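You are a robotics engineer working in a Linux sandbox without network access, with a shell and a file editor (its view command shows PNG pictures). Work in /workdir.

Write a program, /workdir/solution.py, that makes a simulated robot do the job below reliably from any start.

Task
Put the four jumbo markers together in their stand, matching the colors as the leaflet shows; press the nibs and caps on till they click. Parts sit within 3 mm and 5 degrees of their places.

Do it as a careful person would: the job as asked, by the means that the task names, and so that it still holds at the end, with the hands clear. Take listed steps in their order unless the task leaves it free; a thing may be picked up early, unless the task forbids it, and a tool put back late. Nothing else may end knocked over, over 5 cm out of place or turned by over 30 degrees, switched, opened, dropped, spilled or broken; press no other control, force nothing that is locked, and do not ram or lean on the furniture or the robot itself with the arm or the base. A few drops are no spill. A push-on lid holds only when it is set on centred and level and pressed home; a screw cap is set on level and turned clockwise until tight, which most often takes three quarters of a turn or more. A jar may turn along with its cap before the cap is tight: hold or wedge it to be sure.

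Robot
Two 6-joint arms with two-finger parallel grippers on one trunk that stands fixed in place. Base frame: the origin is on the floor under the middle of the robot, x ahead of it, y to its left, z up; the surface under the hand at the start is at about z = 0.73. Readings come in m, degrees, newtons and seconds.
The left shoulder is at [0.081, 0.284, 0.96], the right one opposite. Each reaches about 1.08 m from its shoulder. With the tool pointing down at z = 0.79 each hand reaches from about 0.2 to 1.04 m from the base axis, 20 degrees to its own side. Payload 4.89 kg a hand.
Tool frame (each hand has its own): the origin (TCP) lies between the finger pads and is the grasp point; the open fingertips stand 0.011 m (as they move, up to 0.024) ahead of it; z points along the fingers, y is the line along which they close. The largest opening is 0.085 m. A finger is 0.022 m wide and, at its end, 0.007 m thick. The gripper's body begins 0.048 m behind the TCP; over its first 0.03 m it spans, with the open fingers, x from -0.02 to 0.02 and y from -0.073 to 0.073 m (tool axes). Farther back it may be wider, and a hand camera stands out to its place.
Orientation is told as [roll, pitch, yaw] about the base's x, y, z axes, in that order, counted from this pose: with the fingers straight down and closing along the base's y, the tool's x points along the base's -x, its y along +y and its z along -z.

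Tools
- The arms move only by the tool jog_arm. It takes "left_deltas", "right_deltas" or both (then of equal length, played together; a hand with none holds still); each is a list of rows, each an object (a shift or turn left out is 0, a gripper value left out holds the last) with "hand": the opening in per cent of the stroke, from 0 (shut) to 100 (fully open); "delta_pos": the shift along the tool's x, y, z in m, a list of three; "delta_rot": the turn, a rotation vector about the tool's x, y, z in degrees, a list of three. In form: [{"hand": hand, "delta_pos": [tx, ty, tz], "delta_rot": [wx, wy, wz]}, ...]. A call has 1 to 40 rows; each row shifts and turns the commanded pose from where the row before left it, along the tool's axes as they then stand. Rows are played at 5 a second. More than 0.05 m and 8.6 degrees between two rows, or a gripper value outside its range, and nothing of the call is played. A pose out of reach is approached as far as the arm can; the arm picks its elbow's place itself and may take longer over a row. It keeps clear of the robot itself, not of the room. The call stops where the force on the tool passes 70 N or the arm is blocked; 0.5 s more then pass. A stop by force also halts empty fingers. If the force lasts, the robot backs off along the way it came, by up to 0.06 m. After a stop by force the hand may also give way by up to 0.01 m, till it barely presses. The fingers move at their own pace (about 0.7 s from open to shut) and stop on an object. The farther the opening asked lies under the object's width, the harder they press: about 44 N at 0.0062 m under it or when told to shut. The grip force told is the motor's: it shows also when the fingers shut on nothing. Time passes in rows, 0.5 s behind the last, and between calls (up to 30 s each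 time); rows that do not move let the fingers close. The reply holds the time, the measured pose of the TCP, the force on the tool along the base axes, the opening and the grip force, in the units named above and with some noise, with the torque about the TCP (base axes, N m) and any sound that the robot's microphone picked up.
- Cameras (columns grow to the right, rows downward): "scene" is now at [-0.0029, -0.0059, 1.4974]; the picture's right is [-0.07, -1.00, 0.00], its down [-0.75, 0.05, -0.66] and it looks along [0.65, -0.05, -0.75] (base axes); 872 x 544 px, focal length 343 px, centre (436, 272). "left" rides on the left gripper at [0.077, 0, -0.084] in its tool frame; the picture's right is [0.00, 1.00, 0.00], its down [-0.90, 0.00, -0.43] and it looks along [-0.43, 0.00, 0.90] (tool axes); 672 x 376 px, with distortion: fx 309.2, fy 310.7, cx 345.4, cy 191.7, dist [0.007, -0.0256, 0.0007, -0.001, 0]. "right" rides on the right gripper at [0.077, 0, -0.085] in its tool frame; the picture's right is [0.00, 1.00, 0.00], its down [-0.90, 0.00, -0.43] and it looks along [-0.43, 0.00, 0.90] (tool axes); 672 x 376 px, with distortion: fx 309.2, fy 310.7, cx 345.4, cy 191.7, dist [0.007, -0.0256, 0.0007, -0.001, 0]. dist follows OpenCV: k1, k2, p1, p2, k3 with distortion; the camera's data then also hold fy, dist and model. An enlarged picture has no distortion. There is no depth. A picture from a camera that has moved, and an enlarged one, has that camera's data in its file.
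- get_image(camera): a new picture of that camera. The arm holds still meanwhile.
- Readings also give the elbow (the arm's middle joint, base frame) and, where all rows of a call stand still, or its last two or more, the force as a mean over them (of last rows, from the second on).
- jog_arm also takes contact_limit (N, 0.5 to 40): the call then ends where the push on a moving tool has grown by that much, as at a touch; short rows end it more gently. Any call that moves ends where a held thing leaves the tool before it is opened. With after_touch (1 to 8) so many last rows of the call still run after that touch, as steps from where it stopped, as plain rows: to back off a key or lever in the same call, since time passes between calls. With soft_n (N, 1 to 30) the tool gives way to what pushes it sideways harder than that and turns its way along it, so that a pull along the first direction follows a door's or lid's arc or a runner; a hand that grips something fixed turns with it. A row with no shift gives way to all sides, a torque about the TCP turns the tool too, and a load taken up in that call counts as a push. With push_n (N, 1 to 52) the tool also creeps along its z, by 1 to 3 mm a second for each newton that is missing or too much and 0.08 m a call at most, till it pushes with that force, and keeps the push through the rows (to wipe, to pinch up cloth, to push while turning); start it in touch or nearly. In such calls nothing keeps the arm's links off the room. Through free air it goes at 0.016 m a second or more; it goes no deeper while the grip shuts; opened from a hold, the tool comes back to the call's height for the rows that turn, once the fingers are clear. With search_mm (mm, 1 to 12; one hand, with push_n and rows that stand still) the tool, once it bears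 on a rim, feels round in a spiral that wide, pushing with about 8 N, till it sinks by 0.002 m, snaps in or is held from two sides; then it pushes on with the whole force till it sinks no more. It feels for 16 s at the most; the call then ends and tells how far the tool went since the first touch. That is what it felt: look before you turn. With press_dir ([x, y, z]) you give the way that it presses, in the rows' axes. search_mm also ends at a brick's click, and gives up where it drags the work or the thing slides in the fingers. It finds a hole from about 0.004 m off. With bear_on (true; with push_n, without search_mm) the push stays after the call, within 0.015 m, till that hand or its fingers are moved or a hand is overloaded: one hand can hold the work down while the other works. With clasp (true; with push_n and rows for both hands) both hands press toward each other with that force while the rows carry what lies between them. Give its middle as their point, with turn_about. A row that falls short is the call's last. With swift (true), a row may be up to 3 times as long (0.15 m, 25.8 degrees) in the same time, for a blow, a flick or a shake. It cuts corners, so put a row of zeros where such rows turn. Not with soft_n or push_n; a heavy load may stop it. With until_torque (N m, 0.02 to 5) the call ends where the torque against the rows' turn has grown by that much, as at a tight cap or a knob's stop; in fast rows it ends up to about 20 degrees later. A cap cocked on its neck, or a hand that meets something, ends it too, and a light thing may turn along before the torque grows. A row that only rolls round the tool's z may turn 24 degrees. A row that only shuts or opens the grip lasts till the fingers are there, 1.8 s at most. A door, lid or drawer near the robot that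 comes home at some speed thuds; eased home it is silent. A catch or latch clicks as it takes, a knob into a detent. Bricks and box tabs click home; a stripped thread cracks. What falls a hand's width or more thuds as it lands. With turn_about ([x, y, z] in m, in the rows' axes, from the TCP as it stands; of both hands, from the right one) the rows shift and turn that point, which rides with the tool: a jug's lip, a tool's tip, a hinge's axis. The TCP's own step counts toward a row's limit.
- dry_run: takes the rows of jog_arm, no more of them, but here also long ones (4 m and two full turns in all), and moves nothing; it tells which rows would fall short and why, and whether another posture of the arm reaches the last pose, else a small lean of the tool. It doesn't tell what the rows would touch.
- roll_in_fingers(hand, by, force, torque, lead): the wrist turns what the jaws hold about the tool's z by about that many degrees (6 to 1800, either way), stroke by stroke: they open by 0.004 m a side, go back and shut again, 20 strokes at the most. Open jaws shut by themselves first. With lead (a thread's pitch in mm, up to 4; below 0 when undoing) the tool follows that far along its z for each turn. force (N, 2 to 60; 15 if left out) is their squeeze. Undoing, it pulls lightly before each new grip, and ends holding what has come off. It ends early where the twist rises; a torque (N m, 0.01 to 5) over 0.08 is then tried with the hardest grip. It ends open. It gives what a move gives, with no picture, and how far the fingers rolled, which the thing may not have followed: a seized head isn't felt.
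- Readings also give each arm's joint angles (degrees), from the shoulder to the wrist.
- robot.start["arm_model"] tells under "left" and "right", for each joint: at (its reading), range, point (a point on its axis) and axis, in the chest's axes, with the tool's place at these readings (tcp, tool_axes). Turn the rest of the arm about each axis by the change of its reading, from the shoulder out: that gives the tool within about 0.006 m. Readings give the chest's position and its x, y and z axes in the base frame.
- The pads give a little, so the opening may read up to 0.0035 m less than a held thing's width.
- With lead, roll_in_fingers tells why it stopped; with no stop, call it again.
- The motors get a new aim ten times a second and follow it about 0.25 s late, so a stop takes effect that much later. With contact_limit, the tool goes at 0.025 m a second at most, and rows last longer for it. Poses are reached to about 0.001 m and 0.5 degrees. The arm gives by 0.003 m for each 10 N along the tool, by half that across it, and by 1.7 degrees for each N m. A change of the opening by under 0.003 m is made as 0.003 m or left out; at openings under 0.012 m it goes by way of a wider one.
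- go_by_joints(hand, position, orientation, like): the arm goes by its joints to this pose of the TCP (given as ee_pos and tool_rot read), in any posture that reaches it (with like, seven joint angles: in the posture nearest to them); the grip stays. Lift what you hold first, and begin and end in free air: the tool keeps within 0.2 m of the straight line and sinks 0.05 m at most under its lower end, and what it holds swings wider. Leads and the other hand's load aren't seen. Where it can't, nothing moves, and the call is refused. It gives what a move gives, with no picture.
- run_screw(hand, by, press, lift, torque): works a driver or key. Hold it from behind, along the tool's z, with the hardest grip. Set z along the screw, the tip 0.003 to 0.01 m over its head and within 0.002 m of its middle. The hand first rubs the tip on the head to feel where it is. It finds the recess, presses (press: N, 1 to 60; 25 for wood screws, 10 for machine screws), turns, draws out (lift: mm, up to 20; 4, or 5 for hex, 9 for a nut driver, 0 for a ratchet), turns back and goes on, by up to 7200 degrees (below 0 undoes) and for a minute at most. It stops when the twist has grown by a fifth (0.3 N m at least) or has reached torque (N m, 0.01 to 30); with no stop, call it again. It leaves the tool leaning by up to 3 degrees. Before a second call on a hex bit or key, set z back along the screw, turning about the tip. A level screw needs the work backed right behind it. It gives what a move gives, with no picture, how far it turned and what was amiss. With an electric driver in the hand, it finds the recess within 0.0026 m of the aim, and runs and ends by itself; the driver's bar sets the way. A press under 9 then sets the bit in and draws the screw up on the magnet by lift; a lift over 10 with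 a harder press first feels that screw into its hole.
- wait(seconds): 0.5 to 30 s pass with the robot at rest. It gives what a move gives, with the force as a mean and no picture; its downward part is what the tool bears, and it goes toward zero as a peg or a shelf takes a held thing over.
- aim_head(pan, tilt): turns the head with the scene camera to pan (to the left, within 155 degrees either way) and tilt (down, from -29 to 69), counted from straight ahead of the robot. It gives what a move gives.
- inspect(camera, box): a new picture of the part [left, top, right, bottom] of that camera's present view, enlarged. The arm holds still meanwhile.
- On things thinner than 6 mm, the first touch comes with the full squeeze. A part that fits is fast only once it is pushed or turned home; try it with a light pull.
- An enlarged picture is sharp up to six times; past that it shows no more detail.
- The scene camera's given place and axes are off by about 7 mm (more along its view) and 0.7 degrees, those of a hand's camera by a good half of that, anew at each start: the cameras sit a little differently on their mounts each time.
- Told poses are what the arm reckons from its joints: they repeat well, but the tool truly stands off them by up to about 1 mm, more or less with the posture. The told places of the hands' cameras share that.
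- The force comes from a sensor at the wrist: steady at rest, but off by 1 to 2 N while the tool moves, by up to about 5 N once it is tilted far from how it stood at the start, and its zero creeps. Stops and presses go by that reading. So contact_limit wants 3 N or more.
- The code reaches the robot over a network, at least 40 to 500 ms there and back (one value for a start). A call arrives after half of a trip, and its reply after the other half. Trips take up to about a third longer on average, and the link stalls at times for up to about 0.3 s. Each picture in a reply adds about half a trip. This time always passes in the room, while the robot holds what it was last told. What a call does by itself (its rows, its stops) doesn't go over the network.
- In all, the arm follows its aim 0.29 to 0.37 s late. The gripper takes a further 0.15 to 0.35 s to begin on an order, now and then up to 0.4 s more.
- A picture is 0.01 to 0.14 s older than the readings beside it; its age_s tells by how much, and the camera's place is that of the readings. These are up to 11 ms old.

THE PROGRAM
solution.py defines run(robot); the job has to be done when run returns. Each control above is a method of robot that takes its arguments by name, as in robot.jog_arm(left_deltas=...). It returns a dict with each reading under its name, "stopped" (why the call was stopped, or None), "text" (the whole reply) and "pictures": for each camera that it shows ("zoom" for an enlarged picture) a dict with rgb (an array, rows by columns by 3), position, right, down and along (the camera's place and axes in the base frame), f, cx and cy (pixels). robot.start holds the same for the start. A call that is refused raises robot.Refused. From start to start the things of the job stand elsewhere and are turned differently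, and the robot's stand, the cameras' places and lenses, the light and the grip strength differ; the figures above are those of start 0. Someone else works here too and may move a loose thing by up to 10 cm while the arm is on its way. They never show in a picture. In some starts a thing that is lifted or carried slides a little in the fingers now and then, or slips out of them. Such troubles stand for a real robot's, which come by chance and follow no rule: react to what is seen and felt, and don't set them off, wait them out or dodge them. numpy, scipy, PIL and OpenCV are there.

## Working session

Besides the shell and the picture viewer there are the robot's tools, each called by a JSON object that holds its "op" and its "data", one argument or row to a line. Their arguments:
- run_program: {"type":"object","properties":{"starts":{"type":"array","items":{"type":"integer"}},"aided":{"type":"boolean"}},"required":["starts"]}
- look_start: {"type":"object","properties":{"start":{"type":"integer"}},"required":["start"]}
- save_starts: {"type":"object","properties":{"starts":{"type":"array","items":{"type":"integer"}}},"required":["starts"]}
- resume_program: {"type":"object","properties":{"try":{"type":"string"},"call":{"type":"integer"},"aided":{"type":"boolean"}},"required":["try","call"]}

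Start 0 reads:
t: 0.0
left_ee_pos: [0.6612, 0.3759, 0.9988]
left_tool_rot: [0.0, 0.0, 0.0]
left_ft_force: [0.0, 0.0, 0.0]
left_torque: [0.0, 0.0, 0.0]
left_width: 0.0852
left_grasp_force: 0.1
left_joint angles: [-8.7, 16.0, 0.0, 93.0, 109.0, 90.0, -8.7]
left_elbow: [0.177, 0.4311, 1.369]
right_ee_pos: [0.6585, -0.2153, 1.0718]
right_tool_rot: [-0.1, 0.0, 0.0]
right_ft_force: [0.0, 0.0, 0.0]
right_torque: [0.0, 0.0, 0.0]
right_width: 0.0852
right_grasp_force: 0.1
right_joint angles: [6.7, 17.7, 0.0, 79.7, 97.4, 90.1, 6.6]
right_elbow: [0.1879, -0.398, 1.3652]
chest position: [-0.0, 0.0001, 0.96]
chest axes: [[1.0, 0.0, 0.0], [0.0, 1.0, 0.0], [0.0, 0.0, 1.0]]
head pan, tilt: [-4.1, 49.0]
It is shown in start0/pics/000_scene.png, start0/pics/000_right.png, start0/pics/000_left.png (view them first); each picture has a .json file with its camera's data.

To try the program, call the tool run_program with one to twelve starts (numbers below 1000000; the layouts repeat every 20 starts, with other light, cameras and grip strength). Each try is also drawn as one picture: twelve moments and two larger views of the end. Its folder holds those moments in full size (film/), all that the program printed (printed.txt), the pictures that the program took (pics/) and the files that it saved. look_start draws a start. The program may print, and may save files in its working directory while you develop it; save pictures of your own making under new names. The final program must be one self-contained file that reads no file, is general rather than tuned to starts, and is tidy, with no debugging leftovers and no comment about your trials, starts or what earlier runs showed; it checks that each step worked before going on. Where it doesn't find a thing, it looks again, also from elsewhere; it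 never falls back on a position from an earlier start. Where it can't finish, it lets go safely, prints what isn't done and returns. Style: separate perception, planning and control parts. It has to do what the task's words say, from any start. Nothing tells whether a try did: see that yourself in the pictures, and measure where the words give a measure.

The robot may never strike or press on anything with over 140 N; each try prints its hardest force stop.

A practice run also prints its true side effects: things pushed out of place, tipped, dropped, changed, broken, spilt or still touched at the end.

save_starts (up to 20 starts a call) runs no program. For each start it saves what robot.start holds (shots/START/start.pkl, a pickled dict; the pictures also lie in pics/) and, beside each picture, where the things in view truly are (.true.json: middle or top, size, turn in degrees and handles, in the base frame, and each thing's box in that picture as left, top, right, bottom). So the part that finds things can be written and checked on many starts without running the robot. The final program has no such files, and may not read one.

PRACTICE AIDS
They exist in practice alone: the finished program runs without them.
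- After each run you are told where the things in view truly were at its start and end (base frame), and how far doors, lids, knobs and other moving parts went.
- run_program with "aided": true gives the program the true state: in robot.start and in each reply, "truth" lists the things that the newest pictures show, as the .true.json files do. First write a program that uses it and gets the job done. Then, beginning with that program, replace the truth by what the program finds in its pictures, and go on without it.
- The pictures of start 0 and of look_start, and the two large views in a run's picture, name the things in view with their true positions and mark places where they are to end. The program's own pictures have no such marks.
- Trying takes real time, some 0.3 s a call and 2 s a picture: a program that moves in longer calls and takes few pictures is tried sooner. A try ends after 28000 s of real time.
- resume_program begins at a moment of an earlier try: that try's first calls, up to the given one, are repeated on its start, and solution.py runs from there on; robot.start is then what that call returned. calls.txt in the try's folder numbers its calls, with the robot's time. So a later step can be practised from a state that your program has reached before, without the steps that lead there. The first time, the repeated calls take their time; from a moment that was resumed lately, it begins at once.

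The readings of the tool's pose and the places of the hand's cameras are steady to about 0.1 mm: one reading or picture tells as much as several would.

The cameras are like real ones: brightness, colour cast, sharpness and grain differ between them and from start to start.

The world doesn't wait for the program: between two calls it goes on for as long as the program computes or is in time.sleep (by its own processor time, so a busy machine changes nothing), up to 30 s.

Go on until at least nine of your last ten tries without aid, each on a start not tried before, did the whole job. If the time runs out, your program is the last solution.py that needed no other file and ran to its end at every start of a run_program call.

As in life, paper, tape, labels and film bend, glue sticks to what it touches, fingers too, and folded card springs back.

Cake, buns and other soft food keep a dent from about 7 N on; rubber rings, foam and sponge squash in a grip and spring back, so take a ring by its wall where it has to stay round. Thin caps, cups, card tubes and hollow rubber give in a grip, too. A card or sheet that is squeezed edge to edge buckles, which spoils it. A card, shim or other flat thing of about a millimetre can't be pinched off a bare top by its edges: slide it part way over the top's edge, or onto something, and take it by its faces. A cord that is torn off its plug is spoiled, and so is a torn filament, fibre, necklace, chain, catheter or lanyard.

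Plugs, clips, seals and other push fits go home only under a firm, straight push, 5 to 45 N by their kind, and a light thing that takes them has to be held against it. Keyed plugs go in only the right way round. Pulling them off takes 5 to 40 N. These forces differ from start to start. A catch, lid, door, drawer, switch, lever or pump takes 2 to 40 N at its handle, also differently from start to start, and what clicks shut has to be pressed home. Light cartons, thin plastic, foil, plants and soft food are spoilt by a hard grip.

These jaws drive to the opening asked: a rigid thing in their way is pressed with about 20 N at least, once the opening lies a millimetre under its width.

```bash
cd /workdir; ls -laR . | head -50; for f in start0/pics/*.json; do echo $f; cat $f; echo; done; nproc; free -g; python3 --version
```

```text
.:
total 16
drwxr-xr-x  4 agent agent 4096 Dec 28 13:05 .
drwxr-xr-x 22 root  root  4096 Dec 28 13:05 ..
drwxr-xr-x  2 agent agent 4096 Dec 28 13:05 pics
drwxr-xr-x  3 agent agent 4096 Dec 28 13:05 start0

./pics:
total 8
drwxr-xr-x 2 agent agent 4096 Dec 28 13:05 .
drwxr-xr-x 4 agent agent 4096 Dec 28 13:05 ..

./start0:
total 12
drwxr-xr-x 3 agent agent 4096 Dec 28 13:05 .
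drwxr-xr-x 4 agent agent 4096 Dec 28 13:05 ..
drwxr-xr-x 2 agent agent 4096 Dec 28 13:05 pics

./start0/pics:
total 1336
drwxr-xr-x 2 agent agent   4096 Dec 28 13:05 .
drwxr-xr-x 3 agent agent   4096 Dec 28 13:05 ..
-rw-r--r-- 1 agent agent    272 Jan  1  1970 000_left.json
-rw-r--r-- 1 agent agent 338266 Jan  1  1970 000_left.png
-rw-r--r-- 1 agent agent    271 Jan  1  1970 000_right.json
-rw-r--r-- 1 agent agent 322450 Jan  1  1970 000_right.png
-rw-r--r-- 1 agent agent    201 Jan  1  1970 000_scene.json
-rw-r--r-- 1 agent agent 681487 Jan  1  1970 000_scene.png
start0/pics/000_left.json
{"position": [0.5839, 0.3747, 1.0837], "right": [-0.0012, 1.0, 0.0009], "down": [0.9023, 0.0008, 0.4311], "along": [0.4311, 0.0013, -0.9023], "f": 309.2, "cx": 345.4, "cy": 191.7, "fy": 310.7, "dist": [0.007, -0.0256, 0.0007, -0.001, 0], "model": "radial", "age_s": 0.018}
start0/pics/000_right.json
{"position": [0.5817, -0.2173, 1.1557], "right": [-0.0018, 1.0, 0.0003], "down": [0.9023, 0.0015, 0.431], "along": [0.431, 0.0011, -0.9023], "f": 309.2, "cx": 345.4, "cy": 191.7, "fy": 310.7, "dist": [0.007, -0.0256, 0.0007, -0.001, 0], "model": "radial", "age_s": 0.022}
start0/pics/000_scene.json
{"position": [-0.0029, -0.0059, 1.4974], "right": [-0.0709, -0.9975, 0.0], "down": [-0.7525, 0.0535, -0.6564], "along": [0.6547, -0.0465, -0.7544], "f": 343.1, "cx": 436.0, "cy": 272.0, "age_s": 0.038}
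2
               total        used        free      shared  buff/cache   available
Mem:               3           0           3           0           0           3
Swap:              0           0           0
Python 3.13.15
```

View /workdir/start0/pics/000_scene.png

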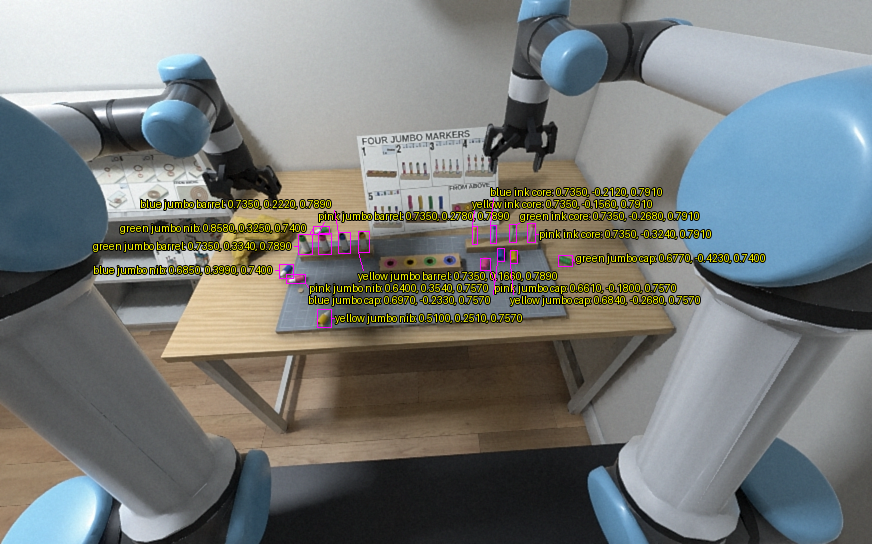

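View /workdir/start0/pics/000_right.png

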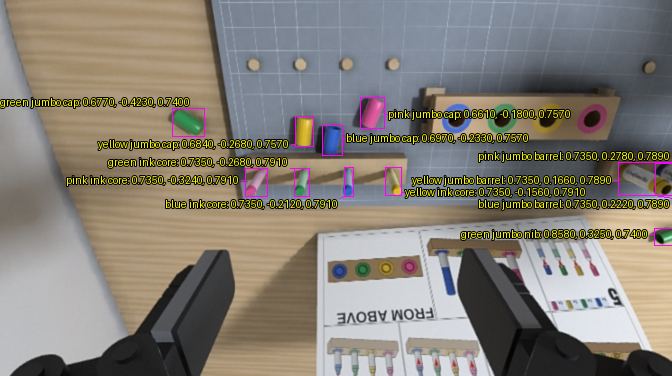

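View /workdir/start0/pics/000_left.png

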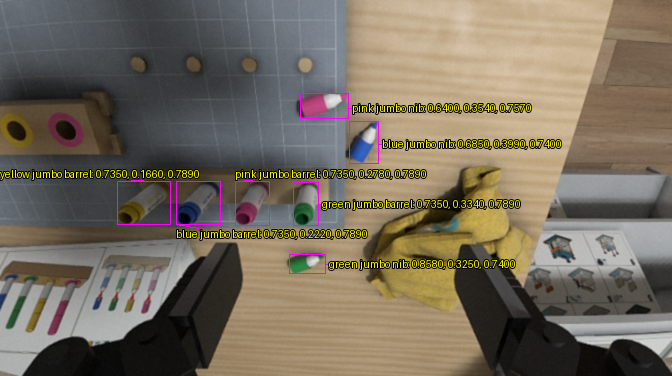

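{"op": "save_starts", "data": {
  "starts": [0,1,2,3,4,5,6,7,8,9,10,11,12,13,14,15,16,17,18,19]
}}

```text
shots/0: start.pkl, pics/000_scene.true.json, pics/000_right.true.json, pics/000_left.true.json
shots/1: start.pkl, pics/000_scene.true.json, pics/000_right.true.json, pics/000_left.true.json
shots/2: start.pkl, pics/000_scene.true.json, pics/000_right.true.json, pics/000_left.true.json
shots/3: start.pkl, pics/000_scene.true.json, pics/000_right.true.json, pics/000_left.true.json
shots/4: start.pkl, pics/000_scene.true.json, pics/000_right.true.json, pics/000_left.true.json
shots/5: start.pkl, pics/000_scene.true.json, pics/000_right.true.json, pics/000_left.true.json
shots/6: start.pkl, pics/000_scene.true.json, pics/000_right.true.json, pics/000_left.true.json
shots/7: start.pkl, pics/000_scene.true.json, pics/000_right.true.json, pics/000_left.true.json
shots/8: start.pkl, pics/000_scene.true.json, pics/000_right.true.json, pics/000_left.true.json
shots/9: start.pkl, pics/000_scene.true.json, pics/000_right.true.json, pics/000_left.true.json
shots/10: start.pkl, pics/000_scene.true.json, pics/000_right.true.json, pics/000_left.true.json
shots/11: start.pkl, pics/000_scene.true.json, pics/000_right.true.json, pics/000_left.true.json
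shots/12: start.pkl, pics/000_scene.true.json, pics/000_right.true.json, pics/000_left.true.json
shots/13: start.pkl, pics/000_scene.true.json, pics/000_right.true.json, pics/000_left.true.json
shots/14: start.pkl, pics/000_scene.true.json, pics/000_right.true.json, pics/000_left.true.json
shots/15: start.pkl, pics/000_scene.true.json, pics/000_right.true.json, pics/000_left.true.json
shots/16: start.pkl, pics/000_scene.true.json, pics/000_right.true.json, pics/000_left.true.json
shots/17: start.pkl, pics/000_scene.true.json, pics/000_right.true.json, pics/000_left.true.json
shots/18: start.pkl, pics/000_scene.true.json, pics/000_right.true.json, pics/000_left.true.json
shots/19: start.pkl, pics/000_scene.true.json, pics/000_right.true.json, pics/000_left.true.json
```

{"op": "look_start", "data": {
  "start": 1
}}

```text
t: 0.0
left_ee_pos: [0.5568, 0.0656, 1.0623]
left_tool_rot: [0.0, 0.0, 0.0]
left_ft_force: [0.0, 0.0, 0.0]
left_torque: [0.0, 0.0, 0.0]
left_width: 0.0853
left_grasp_force: 0.0
left_joint angles: [22.8, 14.9, 0.0, 84.9, 99.8, 90.0, 22.8]
left_elbow: [0.1581, 0.3709, 1.3709]
right_ee_pos: [0.4941, -0.3933, 1.09]
right_tool_rot: [-0.1, 0.0, 0.1]
right_ft_force: [0.0, 0.0, 0.0]
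right_torque: [0.0, 0.0, 0.0]
right_width: 0.0853
right_grasp_force: 0.0
right_joint angles: [-14.4, -10.3, 0.0, 107.0, 96.8, 90.1, -14.4]
right_elbow: [-0.0108, -0.394, 1.378]
chest position: [0.0001, 0.0001, 0.96]
chest axes: [[1.0, 0.0004, 0.0], [-0.0004, 1.0, 0.0], [0.0, 0.0, 1.0]]
head pan, tilt: [-12.2, 54.0]
pictures: runs/002_start1/pics/000_scene.png, runs/002_start1/pics/000_right.png, runs/002_start1/pics/000_left.png
```

```bash
cd /workdir; ls shots/0 shots/0/pics; python3 -c "
import json
for n in ['scene','left','right']:
    print(json.dumps(json.load(open(f'shots/0/pics/000_{n}.true.json')))[:6000]); print()
import pickle
s=pickle.load(open('shots/0/start.pkl','rb'))
for k,v in s.items():
    if k!='pictures': print(k, v)
for k,v in s['pictures'].items():
    print(k,{a:(b if a!='rgb' else b.shape) for a,b in v.items()})
"; pip list 2>/dev/null
```

```text
shots/0:
pics
start.pkl

shots/0/pics:
000_left.json
000_left.png
000_left.true.json
000_right.json
000_right.png
000_right.true.json
000_scene.json
000_scene.png
000_scene.true.json
{"time_s": 0.0, "things": [{"name": "pink jumbo barrel", "centre": [0.735, 0.278, 0.789], "size": [0.02, 0.02, 0.085], "yaw": -90.0, "tilt": 0, "foot_top_z": [0.747, 0.832], "box": [318, 233, 331, 254]}, {"name": "pink ink core", "centre": [0.735, -0.324, 0.791], "size": [0.011, 0.011, 0.088], "yaw": -90.0, "tilt": 0, "foot_top_z": [0.747, 0.835], "box": [527, 223, 535, 242]}, {"name": "yellow jumbo barrel", "centre": [0.735, 0.166, 0.789], "size": [0.02, 0.02, 0.085], "yaw": -90.0, "tilt": 0, "foot_top_z": [0.747, 0.832], "box": [358, 231, 369, 252]}, {"name": "yellow ink core", "centre": [0.735, -0.156, 0.791], "size": [0.011, 0.011, 0.088], "yaw": -90.0, "tilt": 0, "foot_top_z": [0.747, 0.835], "box": [472, 226, 477,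 244]}, {"name": "green jumbo barrel", "centre": [0.735, 0.334, 0.789], "size": [0.02, 0.02, 0.085], "yaw": -90.0, "tilt": 0, "foot_top_z": [0.747, 0.832], "box": [298, 234, 312, 254]}, {"name": "green ink core", "centre": [0.735, -0.268, 0.791], "size": [0.011, 0.011, 0.088], "yaw": -90.0, "tilt": 0, "foot_top_z": [0.747, 0.835], "box": [509, 224, 516, 242]}, {"name": "blue jumbo barrel", "centre": [0.735, 0.222, 0.789], "size": [0.02, 0.02, 0.085], "yaw": -90.0, "tilt": 0, "foot_top_z": [0.747, 0.832], "box": [338, 232, 350, 253]}, {"name": "blue ink core", "centre": [0.735, -0.212, 0.791], "size": [0.011, 0.011, 0.088], "yaw": -90.0, "tilt": 0, "foot_top_z": [0.747, 0.835], "box": [490, 225, 496, 243]}, {"name": "pink jumbo nib", "centre": [0.64, 0.354, 0.757], "size": [0.02, 0.02, 0.048], "yaw": 17.0, "tilt": 90, "foot_top_z": [0.743, 0.771], "box": [286, 274, 305, 283]}, {"name": "pink jumbo cap", "centre": [0.661, -0.18, 0.757], "size": [0.02, 0.02, 0.034], "yaw": 69.0, "tilt": 90, "foot_top_z": [0.745, 0.768], "box": [480, 258, 490, 270]}, {"name": "yellow jumbo nib", "centre": [0.51, 0.251, 0.757], "size": [0.02, 0.02, 0.048], "yaw": 63.0, "tilt": 90, "foot_top_z": [0.745, 0.768], "box": [317, 309, 331, 327]}, {"name": "yellow jumbo cap", "centre": [0.684, -0.268, 0.757], "size": [0.02, 0.02, 0.034], "yaw": 82.0, "tilt": 90, "foot_top_z": [0.745, 0.77], "box": [510, 250, 517, 263]}, {"name": "green jumbo nib", "centre": [0.858, 0.325, 0.74], "size": [0.02, 0.02, 0.048], "yaw": -158.0, "tilt": 90, "foot_top_z": [0.726, 0.754], "box": [313, 226, 329, 234]}, {"name": "green jumbo cap", "centre": [0.677, -0.423, 0.74], "size": [0.02, 0.02, 0.034], "yaw": 51.0, "tilt": 90, "foot_top_z": [0.73, 0.75], "box": [558, 255, 572, 266]}, {"name": "blue jumbo nib", "centre": [0.685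, 0.399, 0.74], "size": [0.02, 0.02, 0.048], "yaw": 63.0, "tilt": 90, "foot_top_z": [0.728, 0.751], "box": [279, 264, 293, 278]}, {"name": "blue jumbo cap", "centre": [0.697, -0.233, 0.757], "size": [0.02, 0.02, 0.034], "yaw": 78.0, "tilt": 90, "foot_top_z": [0.744, 0.77], "box": [497, 248, 504, 261]}]}

{"time_s": 0.0, "things": [{"name": "pink jumbo barrel", "centre": [0.735, 0.278, 0.789], "size": [0.02, 0.02, 0.085], "yaw": -90.0, "tilt": 0, "foot_top_z": [0.747, 0.832], "box": [235, 181, 269, 225]}, {"name": "pink ink core", "centre": [0.735, -0.324, 0.791], "size": [0.011, 0.011, 0.088], "yaw": -90.0, "tilt": 0, "foot_top_z": [0.747, 0.835]}, {"name": "yellow jumbo barrel", "centre": [0.735, 0.166, 0.789], "size": [0.02, 0.02, 0.085], "yaw": -90.0, "tilt": 0, "foot_top_z": [0.747, 0.832], "box": [117, 181, 170, 224]}, {"name": "yellow ink core", "centre": [0.735, -0.156, 0.791], "size": [0.011, 0.011, 0.088], "yaw": -90.0, "tilt": 0, "foot_top_z": [0.747, 0.835]}, {"name": "green jumbo barrel", "centre": [0.735, 0.334, 0.789], "size": [0.02, 0.02, 0.085], "yaw": -90.0, "tilt": 0, "foot_top_z": [0.747, 0.832], "box": [293, 182, 318, 225]}, {"name": "green ink core", "centre": [0.735, -0.268, 0.791], "size": [0.011, 0.011, 0.088], "yaw": -90.0, "tilt": 0, "foot_top_z": [0.747, 0.835]}, {"name": "blue jumbo barrel", "centre": [0.735, 0.222, 0.789], "size": [0.02, 0.02, 0.085], "yaw": -90.0, "tilt": 0, "foot_top_z": [0.747, 0.832], "box": [176, 181, 220, 224]}, {"name": "blue ink core", "centre": [0.735, -0.212, 0.791], "size": [0.011, 0.011, 0.088], "yaw": -90.0, "tilt": 0, "foot_top_z": [0.747, 0.835]}, {"name": "pink jumbo nib", "centre": [0.64, 0.354, 0.757], "size": [0.02, 0.02, 0.048], "yaw": 17.0, "tilt": 90, "foot_top_z": [0.743, 0.771], "box": [300, 93, 348, 118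]}, {"name": "pink jumbo cap", "centre": [0.661, -0.18, 0.757], "size": [0.02, 0.02, 0.034], "yaw": 69.0, "tilt": 90, "foot_top_z": [0.745, 0.768]}, {"name": "yellow jumbo nib", "centre": [0.51, 0.251, 0.757], "size": [0.02, 0.02, 0.048], "yaw": 63.0, "tilt": 90, "foot_top_z": [0.745, 0.768]}, {"name": "yellow jumbo cap", "centre": [0.684, -0.268, 0.757], "size": [0.02, 0.02, 0.034], "yaw": 82.0, "tilt": 90, "foot_top_z": [0.745, 0.77]}, {"name": "green jumbo nib", "centre": [0.858, 0.325, 0.74], "size": [0.02, 0.02, 0.048], "yaw": -158.0, "tilt": 90, "foot_top_z": [0.726, 0.754], "box": [289, 254, 325, 273]}, {"name": "green jumbo cap", "centre": [0.677, -0.423, 0.74], "size": [0.02, 0.02, 0.034], "yaw": 51.0, "tilt": 90, "foot_top_z": [0.73, 0.75]}, {"name": "blue jumbo nib", "centre": [0.685, 0.399, 0.74], "size": [0.02, 0.02, 0.048], "yaw": 63.0, "tilt": 90, "foot_top_z": [0.728, 0.751], "box": [349, 121, 378, 163]}, {"name": "blue jumbo cap", "centre": [0.697, -0.233, 0.757], "size": [0.02, 0.02, 0.034], "yaw": 78.0, "tilt": 90, "foot_top_z": [0.744, 0.77]}]}

{"time_s": 0.0, "things": [{"name": "pink jumbo barrel", "centre": [0.735, 0.278, 0.789], "size": [0.02, 0.02, 0.085], "yaw": -90.0, "tilt": 0, "foot_top_z": [0.747, 0.832], "box": [690, 163, 705, 180]}, {"name": "pink ink core", "centre": [0.735, -0.324, 0.791], "size": [0.011, 0.011, 0.088], "yaw": -90.0, "tilt": 0, "foot_top_z": [0.747, 0.835], "box": [245, 168, 267, 196]}, {"name": "yellow jumbo barrel", "centre": [0.735, 0.166, 0.789], "size": [0.02, 0.02, 0.085], "yaw": -90.0, "tilt": 0, "foot_top_z": [0.747, 0.832], "box": [618, 162, 672, 195]}, {"name": "yellow ink core", "centre": [0.735, -0.156, 0.791], "size": [0.011, 0.011, 0.088], "yaw": -90.0, "tilt": 0, "foot_top_z": [0.747, 0.835], "box": [385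, 167, 401, 195]}, {"name": "green jumbo barrel", "centre": [0.735, 0.334, 0.789], "size": [0.02, 0.02, 0.085], "yaw": -90.0, "tilt": 0, "foot_top_z": [0.747, 0.832]}, {"name": "green ink core", "centre": [0.735, -0.268, 0.791], "size": [0.011, 0.011, 0.088], "yaw": -90.0, "tilt": 0, "foot_top_z": [0.747, 0.835], "box": [294, 168, 309, 196]}, {"name": "blue jumbo barrel", "centre": [0.735, 0.222, 0.789], "size": [0.02, 0.02, 0.085], "yaw": -90.0, "tilt": 0, "foot_top_z": [0.747, 0.832], "box": [655, 163, 705, 195]}, {"name": "blue ink core", "centre": [0.735, -0.212, 0.791], "size": [0.011, 0.011, 0.088], "yaw": -90.0, "tilt": 0, "foot_top_z": [0.747, 0.835], "box": [344, 167, 353, 196]}, {"name": "pink jumbo nib", "centre": [0.64, 0.354, 0.757], "size": [0.02, 0.02, 0.048], "yaw": 17.0, "tilt": 90, "foot_top_z": [0.743, 0.771]}, {"name": "pink jumbo cap", "centre": [0.661, -0.18, 0.757], "size": [0.02, 0.02, 0.034], "yaw": 69.0, "tilt": 90, "foot_top_z": [0.745, 0.768], "box": [360, 97, 384, 128]}, {"name": "yellow jumbo nib", "centre": [0.51, 0.251, 0.757], "size": [0.02, 0.02, 0.048], "yaw": 63.0, "tilt": 90, "foot_top_z": [0.745, 0.768]}, {"name": "yellow jumbo cap", "centre": [0.684, -0.268, 0.757], "size": [0.02, 0.02, 0.034], "yaw": 82.0, "tilt": 90, "foot_top_z": [0.745, 0.77], "box": [295, 116, 313, 146]}, {"name": "green jumbo nib", "centre": [0.858, 0.325, 0.74], "size": [0.02, 0.02, 0.048], "yaw": -158.0, "tilt": 90, "foot_top_z": [0.726, 0.754], "box": [654, 228, 687, 245]}, {"name": "green jumbo cap", "centre": [0.677, -0.423, 0.74], "size": [0.02, 0.02, 0.034], "yaw": 51.0, "tilt": 90, "foot_top_z": [0.73, 0.75], "box": [172, 108, 204, 136]}, {"name": "blue jumbo nib", "centre": [0.685, 0.399, 0.74], "size": [0.02, 0.02, 0.048], "yaw": 63.0, "tilt": 90, "foot_top_z":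 [0.728, 0.751]}, {"name": "blue jumbo cap", "centre": [0.697, -0.233, 0.757], "size": [0.02, 0.02, 0.034], "yaw": 78.0, "tilt": 90, "foot_top_z": [0.744, 0.77], "box": [322, 125, 342, 155]}]}

stopped None
text t: 0.0
left_ee_pos: [0.6612, 0.3759, 0.9988]
left_tool_rot: [0.0, 0.0, 0.0]
left_ft_force: [0.0, 0.0, 0.0]
left_torque: [0.0, 0.0, 0.0]
left_width: 0.0852
left_grasp_force: 0.1
left_joint angles: [-8.7, 16.0, 0.0, 93.0, 109.0, 90.0, -8.7]
left_elbow: [0.177, 0.4311, 1.369]
right_ee_pos: [0.6585, -0.2153, 1.0718]
right_tool_rot: [-0.1, 0.0, 0.0]
right_ft_force: [0.0, 0.0, 0.0]
right_torque: [0.0, 0.0, 0.0]
right_width: 0.0852
right_grasp_force: 0.1
right_joint angles: [6.7, 17.7, 0.0, 79.7, 97.4, 90.1, 6.6]
right_elbow: [0.1879, -0.398, 1.3652]
chest position: [-0.0, 0.0001, 0.96]
chest axes: [[1.0, 0.0, 0.0], [0.0, 1.0, 0.0], [0.0, 0.0, 1.0]]
head pan, tilt: [-4.1, 49.0]
t 0.0
left_ee_pos [0.6612, 0.3759, 0.9988]
left_tool_rot [0.0, 0.0, 0.0]
left_ft_force [0.0, 0.0, 0.0]
left_torque [0.0, 0.0, 0.0]
left_width 0.0852
left_grasp_force 0.1
left_joint angles [-8.7, 16.0, 0.0, 93.0, 109.0, 90.0, -8.7]
left_elbow [0.177, 0.4311, 1.369]
right_ee_pos [0.6585, -0.2153, 1.0718]
right_tool_rot [-0.1, 0.0, 0.0]
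right_ft_force [0.0, 0.0, 0.0]
right_torque [0.0, 0.0, 0.0]
right_width 0.0852
right_grasp_force 0.1
right_joint angles [6.7, 17.7, 0.0, 79.7, 97.4, 90.1, 6.6]
right_elbow [0.1879, -0.398, 1.3652]
chest position [-0.0, 0.0001, 0.96]
chest axes [[1.0, 0.0, 0.0], [0.0, 1.0, 0.0], [0.0, 0.0, 1.0]]
head pan, tilt [-4.1, 49.0]
arm_model {'left': {'at': [-8.66, 15.99, 0.0, 93.04, 109.05, 89.99, -8.67], 'range': [[-170.0, 170.0], [-95.0, 112.0], [0.0, 0.0], [2.0, 164.0], [-66.0, 273.0], [-170.0, 170.0], [-175.0, 175.0]], 'point': [[0.06, 0.42, 0.0], [0.0808, 0.2836, 0.0], [0.0808, 0.2836, 0.0], [0.1768, 0.4307, 0.4086], [0.5432, 0.4865, 0.2808], [0.5623, 0.3609, 0.2808], [0.6612, 0.376, 0.1808]], 'axis': [[0.0, 0.0, -1.0], [-0.1505, 0.9886, 0.0], [0.0, 0.0, 0.0], [-0.1505, 0.9886, 0.0], [0.1505, -0.9886, 0.0], [0.9886, 0.1505, 0.0004], [-0.0004, 0.0001, 1.0]], 'slides': [False, False, False, False, False, False, False], 'tcp': [0.6612, 0.376, 0.0388], 'tool_axes': [[-1.0, 0.0003, -0.0004], [0.0003, 1.0, -0.0001], [0.0004, -0.0001, -1.0]]}, 'right': {'at': [6.66, 17.75, 0.0, 79.7, 97.45, 90.05, 6.62], 'range': [[-170.0, 170.0], [-95.0, 112.0], [0.0, 0.0], [2.0, 164.0], [-66.0, 273.0], [-170.0, 170.0], [-175.0, 175.0]], 'point': [[0.06, -0.42, 0.0], [0.044, -0.2829, 0.0], [0.044, -0.2829, 0.0], [0.1879, -0.398, 0.4048], [0.5739, -0.353, 0.354], [0.5592, -0.2268, 0.354], [0.6586, -0.2153, 0.254]], 'axis': [[0.0, 0.0, 1.0], [-0.116, 0.9933, 0.0], [0.0, 0.0, 0.0], [-0.116, 0.9933, 0.0], [0.116, -0.9933, 0.0], [-0.9933, -0.116, 0.0], [0.0001, -0.0009, -1.0]], 'slides': [False, False, False, False, False, False, False], 'tcp': [0.6586, -0.2154, 0.1119], 'tool_axes': [[-1.0, -0.0007, -0.0001], [-0.0007, 1.0, -0.0009], [0.0001, -0.0009, -1.0]]}}
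scene {'position': array([-0.0029, -0.0059,  1.4974]), 'right': array([-0.0709, -0.9975,  0.    ]), 'down': array([-0.7525,  0.0535, -0.6564]), 'along': array([ 0.6547, -0.0465, -0.7544]), 'f': 343.1, 'cx': 436.0, 'cy': 272.0, 'age_s': 0.038, 'rgb': (544, 872, 3)}
right {'position': array([ 0.5817, -0.2173,  1.1557]), 'right': array([-1.8e-03,  1.0e+00,  3.0e-04]), 'down': array([0.9023, 0.0015, 0.431 ]), 'along': array([ 0.431 ,  0.0011, -0.9023]), 'f': 309.2, 'cx': 345.4, 'cy': 191.7, 'fy': 310.7, 'dist': array([ 0.007 , -0.0256,  0.0007, -0.001 ,  0.    ]), 'model': 'radial', 'age_s': 0.022, 'rgb': (376, 672, 3)}
left {'position': array([0.5839, 0.3747, 1.0837]), 'right': array([-1.2e-03,  1.0e+00,  9.0e-04]), 'down': array([9.023e-01, 8.000e-04, 4.311e-01]), 'along': array([ 0.4311,  0.0013, -0.9023]), 'f': 309.2, 'cx': 345.4, 'cy': 191.7, 'fy': 310.7, 'dist': array([ 0.007 , -0.0256,  0.0007, -0.001 ,  0.    ]), 'model': 'radial', 'age_s': 0.018, 'rgb': (376, 672, 3)}
```

View /workdir/runs/002_start1/pics/000_scene.png

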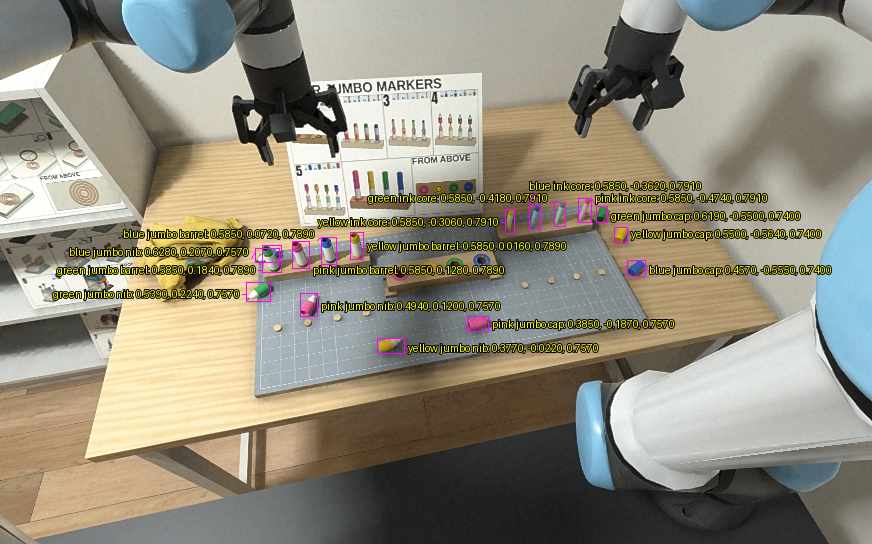

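```bash
cd /workdir; mkdir -p dev; cat > dev/layouts.py <<'E'
import json,pickle,numpy as np
from PIL import Image
for s in range(20):
    t=json.load(open(f'shots/{s}/pics/000_scene.true.json'))['things']
    st=pickle.load(open(f'shots/{s}/start.pkl','rb'))
    print('== start',s, st['left_ee_pos'],st['right_ee_pos'],st['head pan, tilt'], st['chest position'],len(t))
    for k in ['barrel','core','nib','cap']:
        print('  ',k,' | '.join(f"{x['name'].split()[0][:2]} {x['centre']} y{x['yaw']:.0f} t{x['tilt']}" for x in t if x['name'].endswith(k)))
for p in range(4):
    im=Image.new('RGB',(872*2,544*3))
    for i in range(5):
        s=p*5+i
        st=pickle.load(open(f'shots/{s}/start.pkl','rb'))
        im.paste(Image.fromarray(st['pictures']['scene']['rgb']),((i%2)*872,(i//2)*544))
    im.save(f'dev/sheet{p}.png')
E
python3 dev/layouts.py
cat > solution.py <<'E'
import numpy as np
from PIL import Image
def run(robot):
    r=robot.jog_arm(right_deltas=[{"delta_pos":[0,-0.04,0]}]*5)
    print(r['text']); print(r.keys(), r['pictures'].keys())
    for i,box in enumerate([[350,115,510,245],[355,125,435,185],[425,120,505,180],[358,175,438,235],[420,170,500,230],[370,235,480,290],[280,215,390,290],[450,210,580,290]]):
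        r=robot.inspect(camera='scene',box=box)
        z=r['pictures']['zoom']
        print({k:(v if k!='rgb' else v.shape) for k,v in z.items()})
E
```

```text
== start 0 [0.6612, 0.3759, 0.9988] [0.6585, -0.2153, 1.0718] [-4.1, 49.0] [-0.0, 0.0001, 0.96] 16
   barrel pi [0.735, 0.278, 0.789] y-90 t0 | ye [0.735, 0.166, 0.789] y-90 t0 | gr [0.735, 0.334, 0.789] y-90 t0 | bl [0.735, 0.222, 0.789] y-90 t0
   core pi [0.735, -0.324, 0.791] y-90 t0 | ye [0.735, -0.156, 0.791] y-90 t0 | gr [0.735, -0.268, 0.791] y-90 t0 | bl [0.735, -0.212, 0.791] y-90 t0
   nib pi [0.64, 0.354, 0.757] y17 t90 | ye [0.51, 0.251, 0.757] y63 t90 | gr [0.858, 0.325, 0.74] y-158 t90 | bl [0.685, 0.399, 0.74] y63 t90
   cap pi [0.661, -0.18, 0.757] y69 t90 | ye [0.684, -0.268, 0.757] y82 t90 | gr [0.677, -0.423, 0.74] y51 t90 | bl [0.697, -0.233, 0.757] y78 t90
== start 1 [0.5568, 0.0656, 1.0623] [0.4941, -0.3933, 1.09] [-12.2, 54.0] [0.0001, 0.0001, 0.96] 16
   barrel pi [0.585, 0.128, 0.789] y-90 t0 | ye [0.585, 0.016, 0.789] y-90 t0 | gr [0.585, 0.184, 0.789] y-90 t0 | bl [0.585, 0.072, 0.789] y-90 t0
   core pi [0.585, -0.474, 0.791] y-90 t0 | ye [0.585, -0.306, 0.791] y-90 t0 | gr [0.585, -0.418, 0.791] y-90 t0 | bl [0.585, -0.362, 0.791] y-90 t0
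   nib pi [0.494, 0.12, 0.757] y-29 t90 | ye [0.377, -0.022, 0.757] y-77 t90 | gr [0.539, 0.224, 0.757] y123 t90 | bl [0.628, 0.207, 0.757] y109 t90
   cap pi [0.385, -0.187, 0.757] y-83 t90 | ye [0.55, -0.564, 0.74] y138 t90 | gr [0.619, -0.55, 0.74] y145 t90 | bl [0.457, -0.555, 0.74] y118 t90
== start 2 [0.4987, 0.2555, 1.1] [0.7048, -0.214, 0.996] [-3.4, 55.7] [0.0, 0.0, 0.9602] 16
   barrel pi [0.585, 0.278, 0.789] y-90 t0 | ye [0.585, 0.166, 0.789] y-90 t0 | gr [0.585, 0.334, 0.789] y-90 t0 | bl [0.585, 0.222, 0.789] y-90 t0
   core pi [0.585, -0.324, 0.791] y-90 t0 | ye [0.585, -0.156, 0.791] y-90 t0 | gr [0.585, -0.268, 0.791] y-90 t0 | bl [0.585, -0.212, 0.791] y-90 t0
   nib pi [0.529, 0.423, 0.74] y-109 t90 | ye [0.355, 0.088, 0.757] y-119 t90 | gr [0.414, 0.316, 0.757] y77 t90 | bl [0.629, 0.226, 0.757] y115 t90
   cap pi [0.524, -0.146, 0.757] y76 t90 | ye [0.405, -0.386, 0.74] y34 t90 | gr [0.374, -0.25, 0.757] y95 t90 | bl [0.633, -0.248, 0.757] y-31 t90
== start 3 [0.6683, 0.3466, 1.0179] [0.5334, -0.1734, 1.0887] [2.9, 55.4] [-0.0, -0.0, 0.96] 16
   barrel pi [0.535, 0.278, 0.789] y-90 t0 | ye [0.535, 0.166, 0.789] y-90 t0 | gr [0.535, 0.334, 0.789] y-90 t0 | bl [0.535, 0.222, 0.789] y-90 t0
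   core pi [0.535, -0.324, 0.791] y-90 t0 | ye [0.535, -0.156, 0.791] y-90 t0 | gr [0.535, -0.268, 0.791] y-90 t0 | bl [0.535, -0.212, 0.791] y-90 t0
   nib pi [0.367, 0.24, 0.757] y99 t90 | ye [0.463, -0.156, 0.757] y86 t90 | gr [0.576, 0.318, 0.757] y-88 t90 | bl [0.419, 0.436, 0.74] y34 t90
   cap pi [0.39, 0.113, 0.757] y139 t90 | ye [0.583, -0.231, 0.757] y-113 t90 | gr [0.498, -0.354, 0.757] y-44 t90 | bl [0.488, -0.397, 0.74] y123 t90
== start 4 [0.6766, 0.2684, 1.0325] [0.6071, -0.2365, 1.0043] [-11.9, 50.5] [-0.0, 0.0001, 0.9601] 16
   barrel pi [0.685, 0.228, 0.789] y-90 t0 | ye [0.685, 0.116, 0.789] y-90 t0 | gr [0.685, 0.284, 0.789] y-90 t0 | bl [0.685, 0.172, 0.789] y-90 t0
   core pi [0.685, -0.374, 0.791] y-90 t0 | ye [0.685, -0.206, 0.791] y-90 t0 | gr [0.685, -0.318, 0.791] y-90 t0 | bl [0.685, -0.262, 0.791] y-90 t0
   nib pi [0.605, 0.227, 0.757] y-84 t90 | ye [0.48, -0.013, 0.757] y114 t90 | gr [0.489, 0.146, 0.757] y-175 t90 | bl [0.56, 0.148, 0.757] y154 t90
   cap pi [0.502, -0.106, 0.757] y-3 t90 | ye [0.527, -0.465, 0.74] y88 t90 | gr [0.555, -0.455, 0.74] y5 t90 | bl [0.625, -0.377, 0.757] y108 t90
== start 5 [0.5783, 0.1817, 1.0267] [0.6294, -0.3333, 1.0132] [-7.5, 55.7] [-0.0002, 0.0002, 0.96] 16
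   barrel pi [0.585, 0.178, 0.789] y-90 t0 | ye [0.585, 0.066, 0.789] y-90 t0 | gr [0.585, 0.234, 0.789] y-90 t0 | bl [0.585, 0.122, 0.789] y-90 t0
   core pi [0.585, -0.424, 0.791] y-90 t0 | ye [0.585, -0.256, 0.791] y-90 t0 | gr [0.585, -0.368, 0.791] y-90 t0 | bl [0.585, -0.312, 0.791] y-90 t0
   nib pi [0.42, 0.321, 0.74] y-139 t90 | ye [0.366, -0.231, 0.757] y126 t90 | gr [0.529, 0.096, 0.757] y37 t90 | bl [0.496, 0.304, 0.74] y2 t90
   cap pi [0.437, -0.012, 0.757] y-13 t90 | ye [0.583, -0.496, 0.74] y-115 t90 | gr [0.636, -0.548, 0.74] y139 t90 | bl [0.378, -0.421, 0.757] y-7 t90
== start 6 [0.5403, 0.1494, 1.006] [0.5723, -0.3515, 1.0062] [-14.4, 50.3] [-0.0, -0.0002, 0.9601] 16
   barrel pi [0.635, 0.178, 0.789] y-90 t0 | ye [0.635, 0.066, 0.789] y-90 t0 | gr [0.635, 0.234, 0.789] y-90 t0 | bl [0.635, 0.122, 0.789] y-90 t0
   core pi [0.635, -0.424, 0.791] y-90 t0 | ye [0.635, -0.256, 0.791] y-90 t0 | gr [0.635, -0.368, 0.791] y-90 t0 | bl [0.635, -0.312, 0.791] y-90 t0
   nib pi [0.585, 0.24, 0.757] y-158 t90 | ye [0.427, -0.199, 0.757] y-78 t90 | gr [0.575, 0.093, 0.757] y-121 t90 | bl [0.553, 0.258, 0.757] y-42 t90
   cap pi [0.482, -0.221, 0.757] y-31 t90 | ye [0.674, -0.49, 0.74] y-92 t90 | gr [0.528, -0.37, 0.757] y-46 t90 | bl [0.559, -0.511, 0.74] y95 t90
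== start 7 [0.6759, 0.403, 1.0124] [0.5495, -0.1112, 1.0772] [8.7, 51.1] [0.0001, 0.0, 0.9598] 16
   barrel pi [0.685, 0.328, 0.789] y-90 t0 | ye [0.685, 0.216, 0.789] y-90 t0 | gr [0.685, 0.384, 0.789] y-90 t0 | bl [0.685, 0.272, 0.789] y-90 t0
   core pi [0.685, -0.274, 0.791] y-90 t0 | ye [0.685, -0.106, 0.791] y-90 t0 | gr [0.685, -0.218, 0.791] y-90 t0 | bl [0.685, -0.162, 0.791] y-90 t0
   nib pi [0.644, 0.377, 0.757] y88 t90 | ye [0.469, 0.352, 0.757] y7 t90 | gr [0.538, 0.463, 0.74] y119 t90 | bl [0.533, 0.286, 0.757] y40 t90
   cap pi [0.514, 0.179, 0.757] y159 t90 | ye [0.494, -0.269, 0.757] y-56 t90 | gr [0.622, -0.235, 0.757] y72 t90 | bl [0.701, -0.371, 0.74] y113 t90
== start 8 [0.6555, 0.1887, 1.0468] [0.6585, -0.41, 1.0455] [-13.1, 54.0] [0.0001, -0.0001, 0.9598] 16
   barrel pi [0.585, 0.178, 0.789] y-90 t0 | ye [0.585, 0.066, 0.789] y-90 t0 | gr [0.585, 0.234, 0.789] y-90 t0 | bl [0.585, 0.122, 0.789] y-90 t0
   core pi [0.585, -0.424, 0.791] y-90 t0 | ye [0.585, -0.256, 0.791] y-90 t0 | gr [0.585, -0.368, 0.791] y-90 t0 | bl [0.585, -0.312, 0.791] y-90 t0
   nib pi [0.536, 0.127, 0.757] y-98 t90 | ye [0.401, 0.009, 0.757] y-162 t90 | gr [0.413, 0.106, 0.757] y50 t90 | bl [0.429, 0.223, 0.757] y-37 t90
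   cap pi [0.532, -0.248, 0.757] y-107 t90 | ye [0.407, -0.408, 0.757] y-54 t90 | gr [0.48, -0.508, 0.74] y45 t90 | bl [0.359, -0.312, 0.757] y-97 t90
== start 9 [0.5321, 0.1756, 1.0935] [0.6494, -0.2684, 1.0232] [0.0, 48.4] [-0.0, -0.0001, 0.9602] 16
   barrel pi [0.685, 0.228, 0.789] y-90 t0 | ye [0.685, 0.116, 0.789] y-90 t0 | gr [0.685, 0.284, 0.789] y-90 t0 | bl [0.685, 0.172, 0.789] y-90 t0
   core pi [0.685, -0.374, 0.791] y-90 t0 | ye [0.685, -0.206, 0.791] y-90 t0 | gr [0.685, -0.318, 0.791] y-90 t0 | bl [0.685, -0.262, 0.791] y-90 t0
   nib pi [0.69, 0.425, 0.74] y-72 t90 | ye [0.554, -0.029, 0.757] y-63 t90 | gr [0.592, 0.246, 0.757] y-6 t90 | bl [0.612, 0.193, 0.757] y-32 t90
   cap pi [0.636, -0.219, 0.757] y37 t90 | ye [0.584, -0.398, 0.757] y42 t90 | gr [0.632, -0.408, 0.757] y-81 t90 | bl [0.737, -0.338, 0.757] y92 t90
== start 10 [0.6897, 0.2617, 1.026] [0.6594, -0.3533, 1.0394] [-6.2, 55.0] [0.0002, 0.0001, 0.9598] 16
   barrel pi [0.585, 0.228, 0.789] y-90 t0 | ye [0.585, 0.116, 0.789] y-90 t0 | gr [0.585, 0.284, 0.789] y-90 t0 | bl [0.585, 0.172, 0.789] y-90 t0
   core pi [0.585, -0.374, 0.791] y-90 t0 | ye [0.585, -0.206, 0.791] y-90 t0 | gr [0.585, -0.318, 0.791] y-90 t0 | bl [0.585, -0.262, 0.791] y-90 t0
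   nib pi [0.389, 0.215, 0.757] y-78 t90 | ye [0.366, 0.049, 0.757] y79 t90 | gr [0.534, 0.231, 0.757] y-30 t90 | bl [0.53, 0.373, 0.74] y100 t90
   cap pi [0.412, -0.002, 0.757] y-24 t90 | ye [0.411, -0.314, 0.757] y112 t90 | gr [0.583, -0.453, 0.74] y1 t90 | bl [0.474, -0.463, 0.74] y94 t90
== start 11 [0.6154, 0.172, 1.0207] [0.6643, -0.239, 1.0296] [-1.1, 56.2] [-0.0001, -0.0, 0.9602] 16
   barrel pi [0.585, 0.228, 0.789] y-90 t0 | ye [0.585, 0.116, 0.789] y-90 t0 | gr [0.585, 0.284, 0.789] y-90 t0 | bl [0.585, 0.172, 0.789] y-90 t0
   core pi [0.585, -0.374, 0.791] y-90 t0 | ye [0.585, -0.206, 0.791] y-90 t0 | gr [0.585, -0.318, 0.791] y-90 t0 | bl [0.585, -0.262, 0.791] y-90 t0
   nib pi [0.64, 0.171, 0.757] y151 t90 | ye [0.355, 0.067, 0.757] y132 t90 | gr [0.521, 0.317, 0.757] y163 t90 | bl [0.636, 0.369, 0.74] y-134 t90
   cap pi [0.459, -0.16, 0.757] y-99 t90 | ye [0.509, -0.481, 0.74] y60 t90 | gr [0.391, -0.363, 0.757] y-167 t90 | bl [0.445, -0.456, 0.74] y-154 t90
== start 12 [0.5273, 0.1914, 1.016] [0.5724, -0.1855, 1.0282] [-9.4, 57.5] [0.0, 0.0001, 0.96] 16
   barrel pi [0.535, 0.228, 0.789] y-90 t0 | ye [0.535, 0.116, 0.789] y-90 t0 | gr [0.535, 0.284, 0.789] y-90 t0 | bl [0.535, 0.172, 0.789] y-90 t0
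   core pi [0.535, -0.374, 0.791] y-90 t0 | ye [0.535, -0.206, 0.791] y-90 t0 | gr [0.535, -0.318, 0.791] y-90 t0 | bl [0.535, -0.262, 0.791] y-90 t0
   nib pi [0.375, 0.321, 0.757] y-24 t90 | ye [0.358, -0.202, 0.757] y-142 t90 | gr [0.49, 0.317, 0.757] y-44 t90 | bl [0.634, 0.257, 0.74] y-11 t90
   cap pi [0.351, -0.021, 0.757] y109 t90 | ye [0.446, -0.344, 0.757] y27 t90 | gr [0.582, -0.344, 0.757] y59 t90 | bl [0.537, -0.441, 0.74] y132 t90
== start 13 [0.6535, 0.377, 0.9946] [0.5966, -0.1986, 1.0807] [-6.1, 50.0] [0.0001, 0.0, 0.9601] 16
   barrel pi [0.685, 0.278, 0.789] y-90 t0 | ye [0.685, 0.166, 0.789] y-90 t0 | gr [0.685, 0.334, 0.789] y-90 t0 | bl [0.685, 0.222, 0.789] y-90 t0
   core pi [0.685, -0.324, 0.791] y-90 t0 | ye [0.685, -0.156, 0.791] y-90 t0 | gr [0.685, -0.268, 0.791] y-90 t0 | bl [0.685, -0.212, 0.791] y-90 t0
   nib pi [0.514, 0.216, 0.757] y162 t90 | ye [0.592, 0.182, 0.757] y101 t90 | gr [0.575, 0.306, 0.757] y-100 t90 | bl [0.717, 0.237, 0.757] y-117 t90
   cap pi [0.558, 0.077, 0.757] y2 t90 | ye [0.498, -0.292, 0.757] y-68 t90 | gr [0.702, -0.397, 0.74] y-48 t90 | bl [0.627, -0.416, 0.74] y138 t90
== start 14 [0.55, 0.1069, 1.094] [0.5755, -0.3572, 1.0334] [-7.9, 49.4] [-0.0001, 0.0001, 0.96] 16
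   barrel pi [0.735, 0.178, 0.789] y-90 t0 | ye [0.735, 0.066, 0.789] y-90 t0 | gr [0.735, 0.234, 0.789] y-90 t0 | bl [0.735, 0.122, 0.789] y-90 t0
   core pi [0.735, -0.424, 0.791] y-90 t0 | ye [0.735, -0.256, 0.791] y-90 t0 | gr [0.735, -0.368, 0.791] y-90 t0 | bl [0.735, -0.312, 0.791] y-90 t0
   nib pi [0.554, 0.11, 0.757] y19 t90 | ye [0.521, 0.248, 0.757] y13 t90 | gr [0.825, 0.183, 0.74] y-81 t90 | bl [0.656, 0.316, 0.74] y93 t90
   cap pi [0.579, -0.24, 0.757] y9 t90 | ye [0.549, -0.416, 0.757] y25 t90 | gr [0.682, -0.4, 0.757] y90 t90 | bl [0.52, -0.459, 0.757] y32 t90
== start 15 [0.5204, 0.2082, 1.0593] [0.6613, -0.4301, 1.0234] [-2.7, 52.3] [-0.0001, -0.0001, 0.9598] 16
   barrel pi [0.635, 0.178, 0.789] y-90 t0 | ye [0.635, 0.066, 0.789] y-90 t0 | gr [0.635, 0.234, 0.789] y-90 t0 | bl [0.635, 0.122, 0.789] y-90 t0
   core pi [0.635, -0.424, 0.791] y-90 t0 | ye [0.635, -0.256, 0.791] y-90 t0 | gr [0.635, -0.368, 0.791] y-90 t0 | bl [0.635, -0.312, 0.791] y-90 t0
   nib pi [0.54, 0.301, 0.74] y-45 t90 | ye [0.454, -0.098, 0.757] y-42 t90 | gr [0.486, 0.321, 0.74] y-19 t90 | bl [0.466, 0.127, 0.757] y-134 t90
   cap pi [0.503, -0.208, 0.757] y99 t90 | ye [0.582, -0.315, 0.757] y25 t90 | gr [0.596, -0.418, 0.757] y-141 t90 | bl [0.537, -0.415, 0.757] y-88 t90
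== start 16 [0.6042, 0.2226, 1.0036] [0.5832, -0.3003, 1.101] [4.6, 53.3] [0.0001, 0.0, 0.96] 16
   barrel pi [0.635, 0.228, 0.789] y-90 t0 | ye [0.635, 0.116, 0.789] y-90 t0 | gr [0.635, 0.284, 0.789] y-90 t0 | bl [0.635, 0.172, 0.789] y-90 t0
   core pi [0.635, -0.374, 0.791] y-90 t0 | ye [0.635, -0.206, 0.791] y-90 t0 | gr [0.635, -0.318, 0.791] y-90 t0 | bl [0.635, -0.262, 0.791] y-90 t0
   nib pi [0.685, 0.303, 0.757] y74 t90 | ye [0.423, 0.279, 0.757] y68 t90 | gr [0.534, 0.352, 0.74] y158 t90 | bl [0.667, 0.211, 0.757] y123 t90
   cap pi [0.433, -0.183, 0.757] y-118 t90 | ye [0.439, -0.323, 0.757] y45 t90 | gr [0.426, -0.365, 0.757] y-117 t90 | bl [0.554, -0.278, 0.757] y-46 t90
== start 17 [0.5498, 0.2561, 1.0884] [0.5339, -0.1705, 1.0265] [5.3, 51.8] [0.0002, 0.0, 0.9599] 16
   barrel pi [0.635, 0.278, 0.789] y-90 t0 | ye [0.635, 0.166, 0.789] y-90 t0 | gr [0.635, 0.334, 0.789] y-90 t0 | bl [0.635, 0.222, 0.789] y-90 t0
   core pi [0.635, -0.324, 0.791] y-90 t0 | ye [0.635, -0.156, 0.791] y-90 t0 | gr [0.635, -0.268, 0.791] y-90 t0 | bl [0.635, -0.212, 0.791] y-90 t0
   nib pi [0.511, 0.417, 0.74] y-92 t90 | ye [0.463, 0.056, 0.757] y62 t90 | gr [0.588, 0.241, 0.757] y160 t90 | bl [0.429, 0.395, 0.74] y93 t90
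   cap pi [0.456, -0.158, 0.757] y-164 t90 | ye [0.585, -0.407, 0.74] y-115 t90 | gr [0.572, -0.335, 0.757] y65 t90 | bl [0.477, -0.39, 0.74] y-100 t90
== start 18 [0.6043, 0.2198, 1.0608] [0.5322, -0.1761, 1.0061] [0.1, 52.7] [-0.0001, 0.0, 0.96] 16
   barrel pi [0.635, 0.228, 0.789] y-90 t0 | ye [0.635, 0.116, 0.789] y-90 t0 | gr [0.635, 0.284, 0.789] y-90 t0 | bl [0.635, 0.172, 0.789] y-90 t0
   core pi [0.635, -0.374, 0.791] y-90 t0 | ye [0.635, -0.206, 0.791] y-90 t0 | gr [0.635, -0.318, 0.791] y-90 t0 | bl [0.635, -0.262, 0.791] y-90 t0
   nib pi [0.671, 0.165, 0.757] y30 t90 | ye [0.576, 0.113, 0.757] y6 t90 | gr [0.564, 0.35, 0.74] y169 t90 | bl [0.552, 0.246, 0.757] y-8 t90
   cap pi [0.422, 0.018, 0.757] y-20 t90 | ye [0.561, -0.394, 0.757] y47 t90 | gr [0.66, -0.463, 0.74] y148 t90 | bl [0.577, -0.464, 0.74] y73 t90
== start 19 [0.4999, 0.2539, 1.0964] [0.5184, -0.2128, 1.075] [5.6, 58.8] [-0.0001, -0.0001, 0.96] 16
   barrel pi [0.535, 0.228, 0.789] y-90 t0 | ye [0.535, 0.116, 0.789] y-90 t0 | gr [0.535, 0.284, 0.789] y-90 t0 | bl [0.535, 0.172, 0.789] y-90 t0
   core pi [0.535, -0.374, 0.791] y-90 t0 | ye [0.535, -0.206, 0.791] y-90 t0 | gr [0.535, -0.318, 0.791] y-90 t0 | bl [0.535, -0.262, 0.791] y-90 t0
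   nib pi [0.483, 0.295, 0.757] y166 t90 | ye [0.352, -0.022, 0.757] y65 t90 | gr [0.377, 0.36, 0.74] y87 t90 | bl [0.339, 0.318, 0.757] y84 t90
   cap pi [0.346, -0.101, 0.757] y59 t90 | ye [0.339, -0.262, 0.757] y-110 t90 | gr [0.462, -0.306, 0.757] y-85 t90 | bl [0.417, -0.351, 0.757] y-3 t90
```

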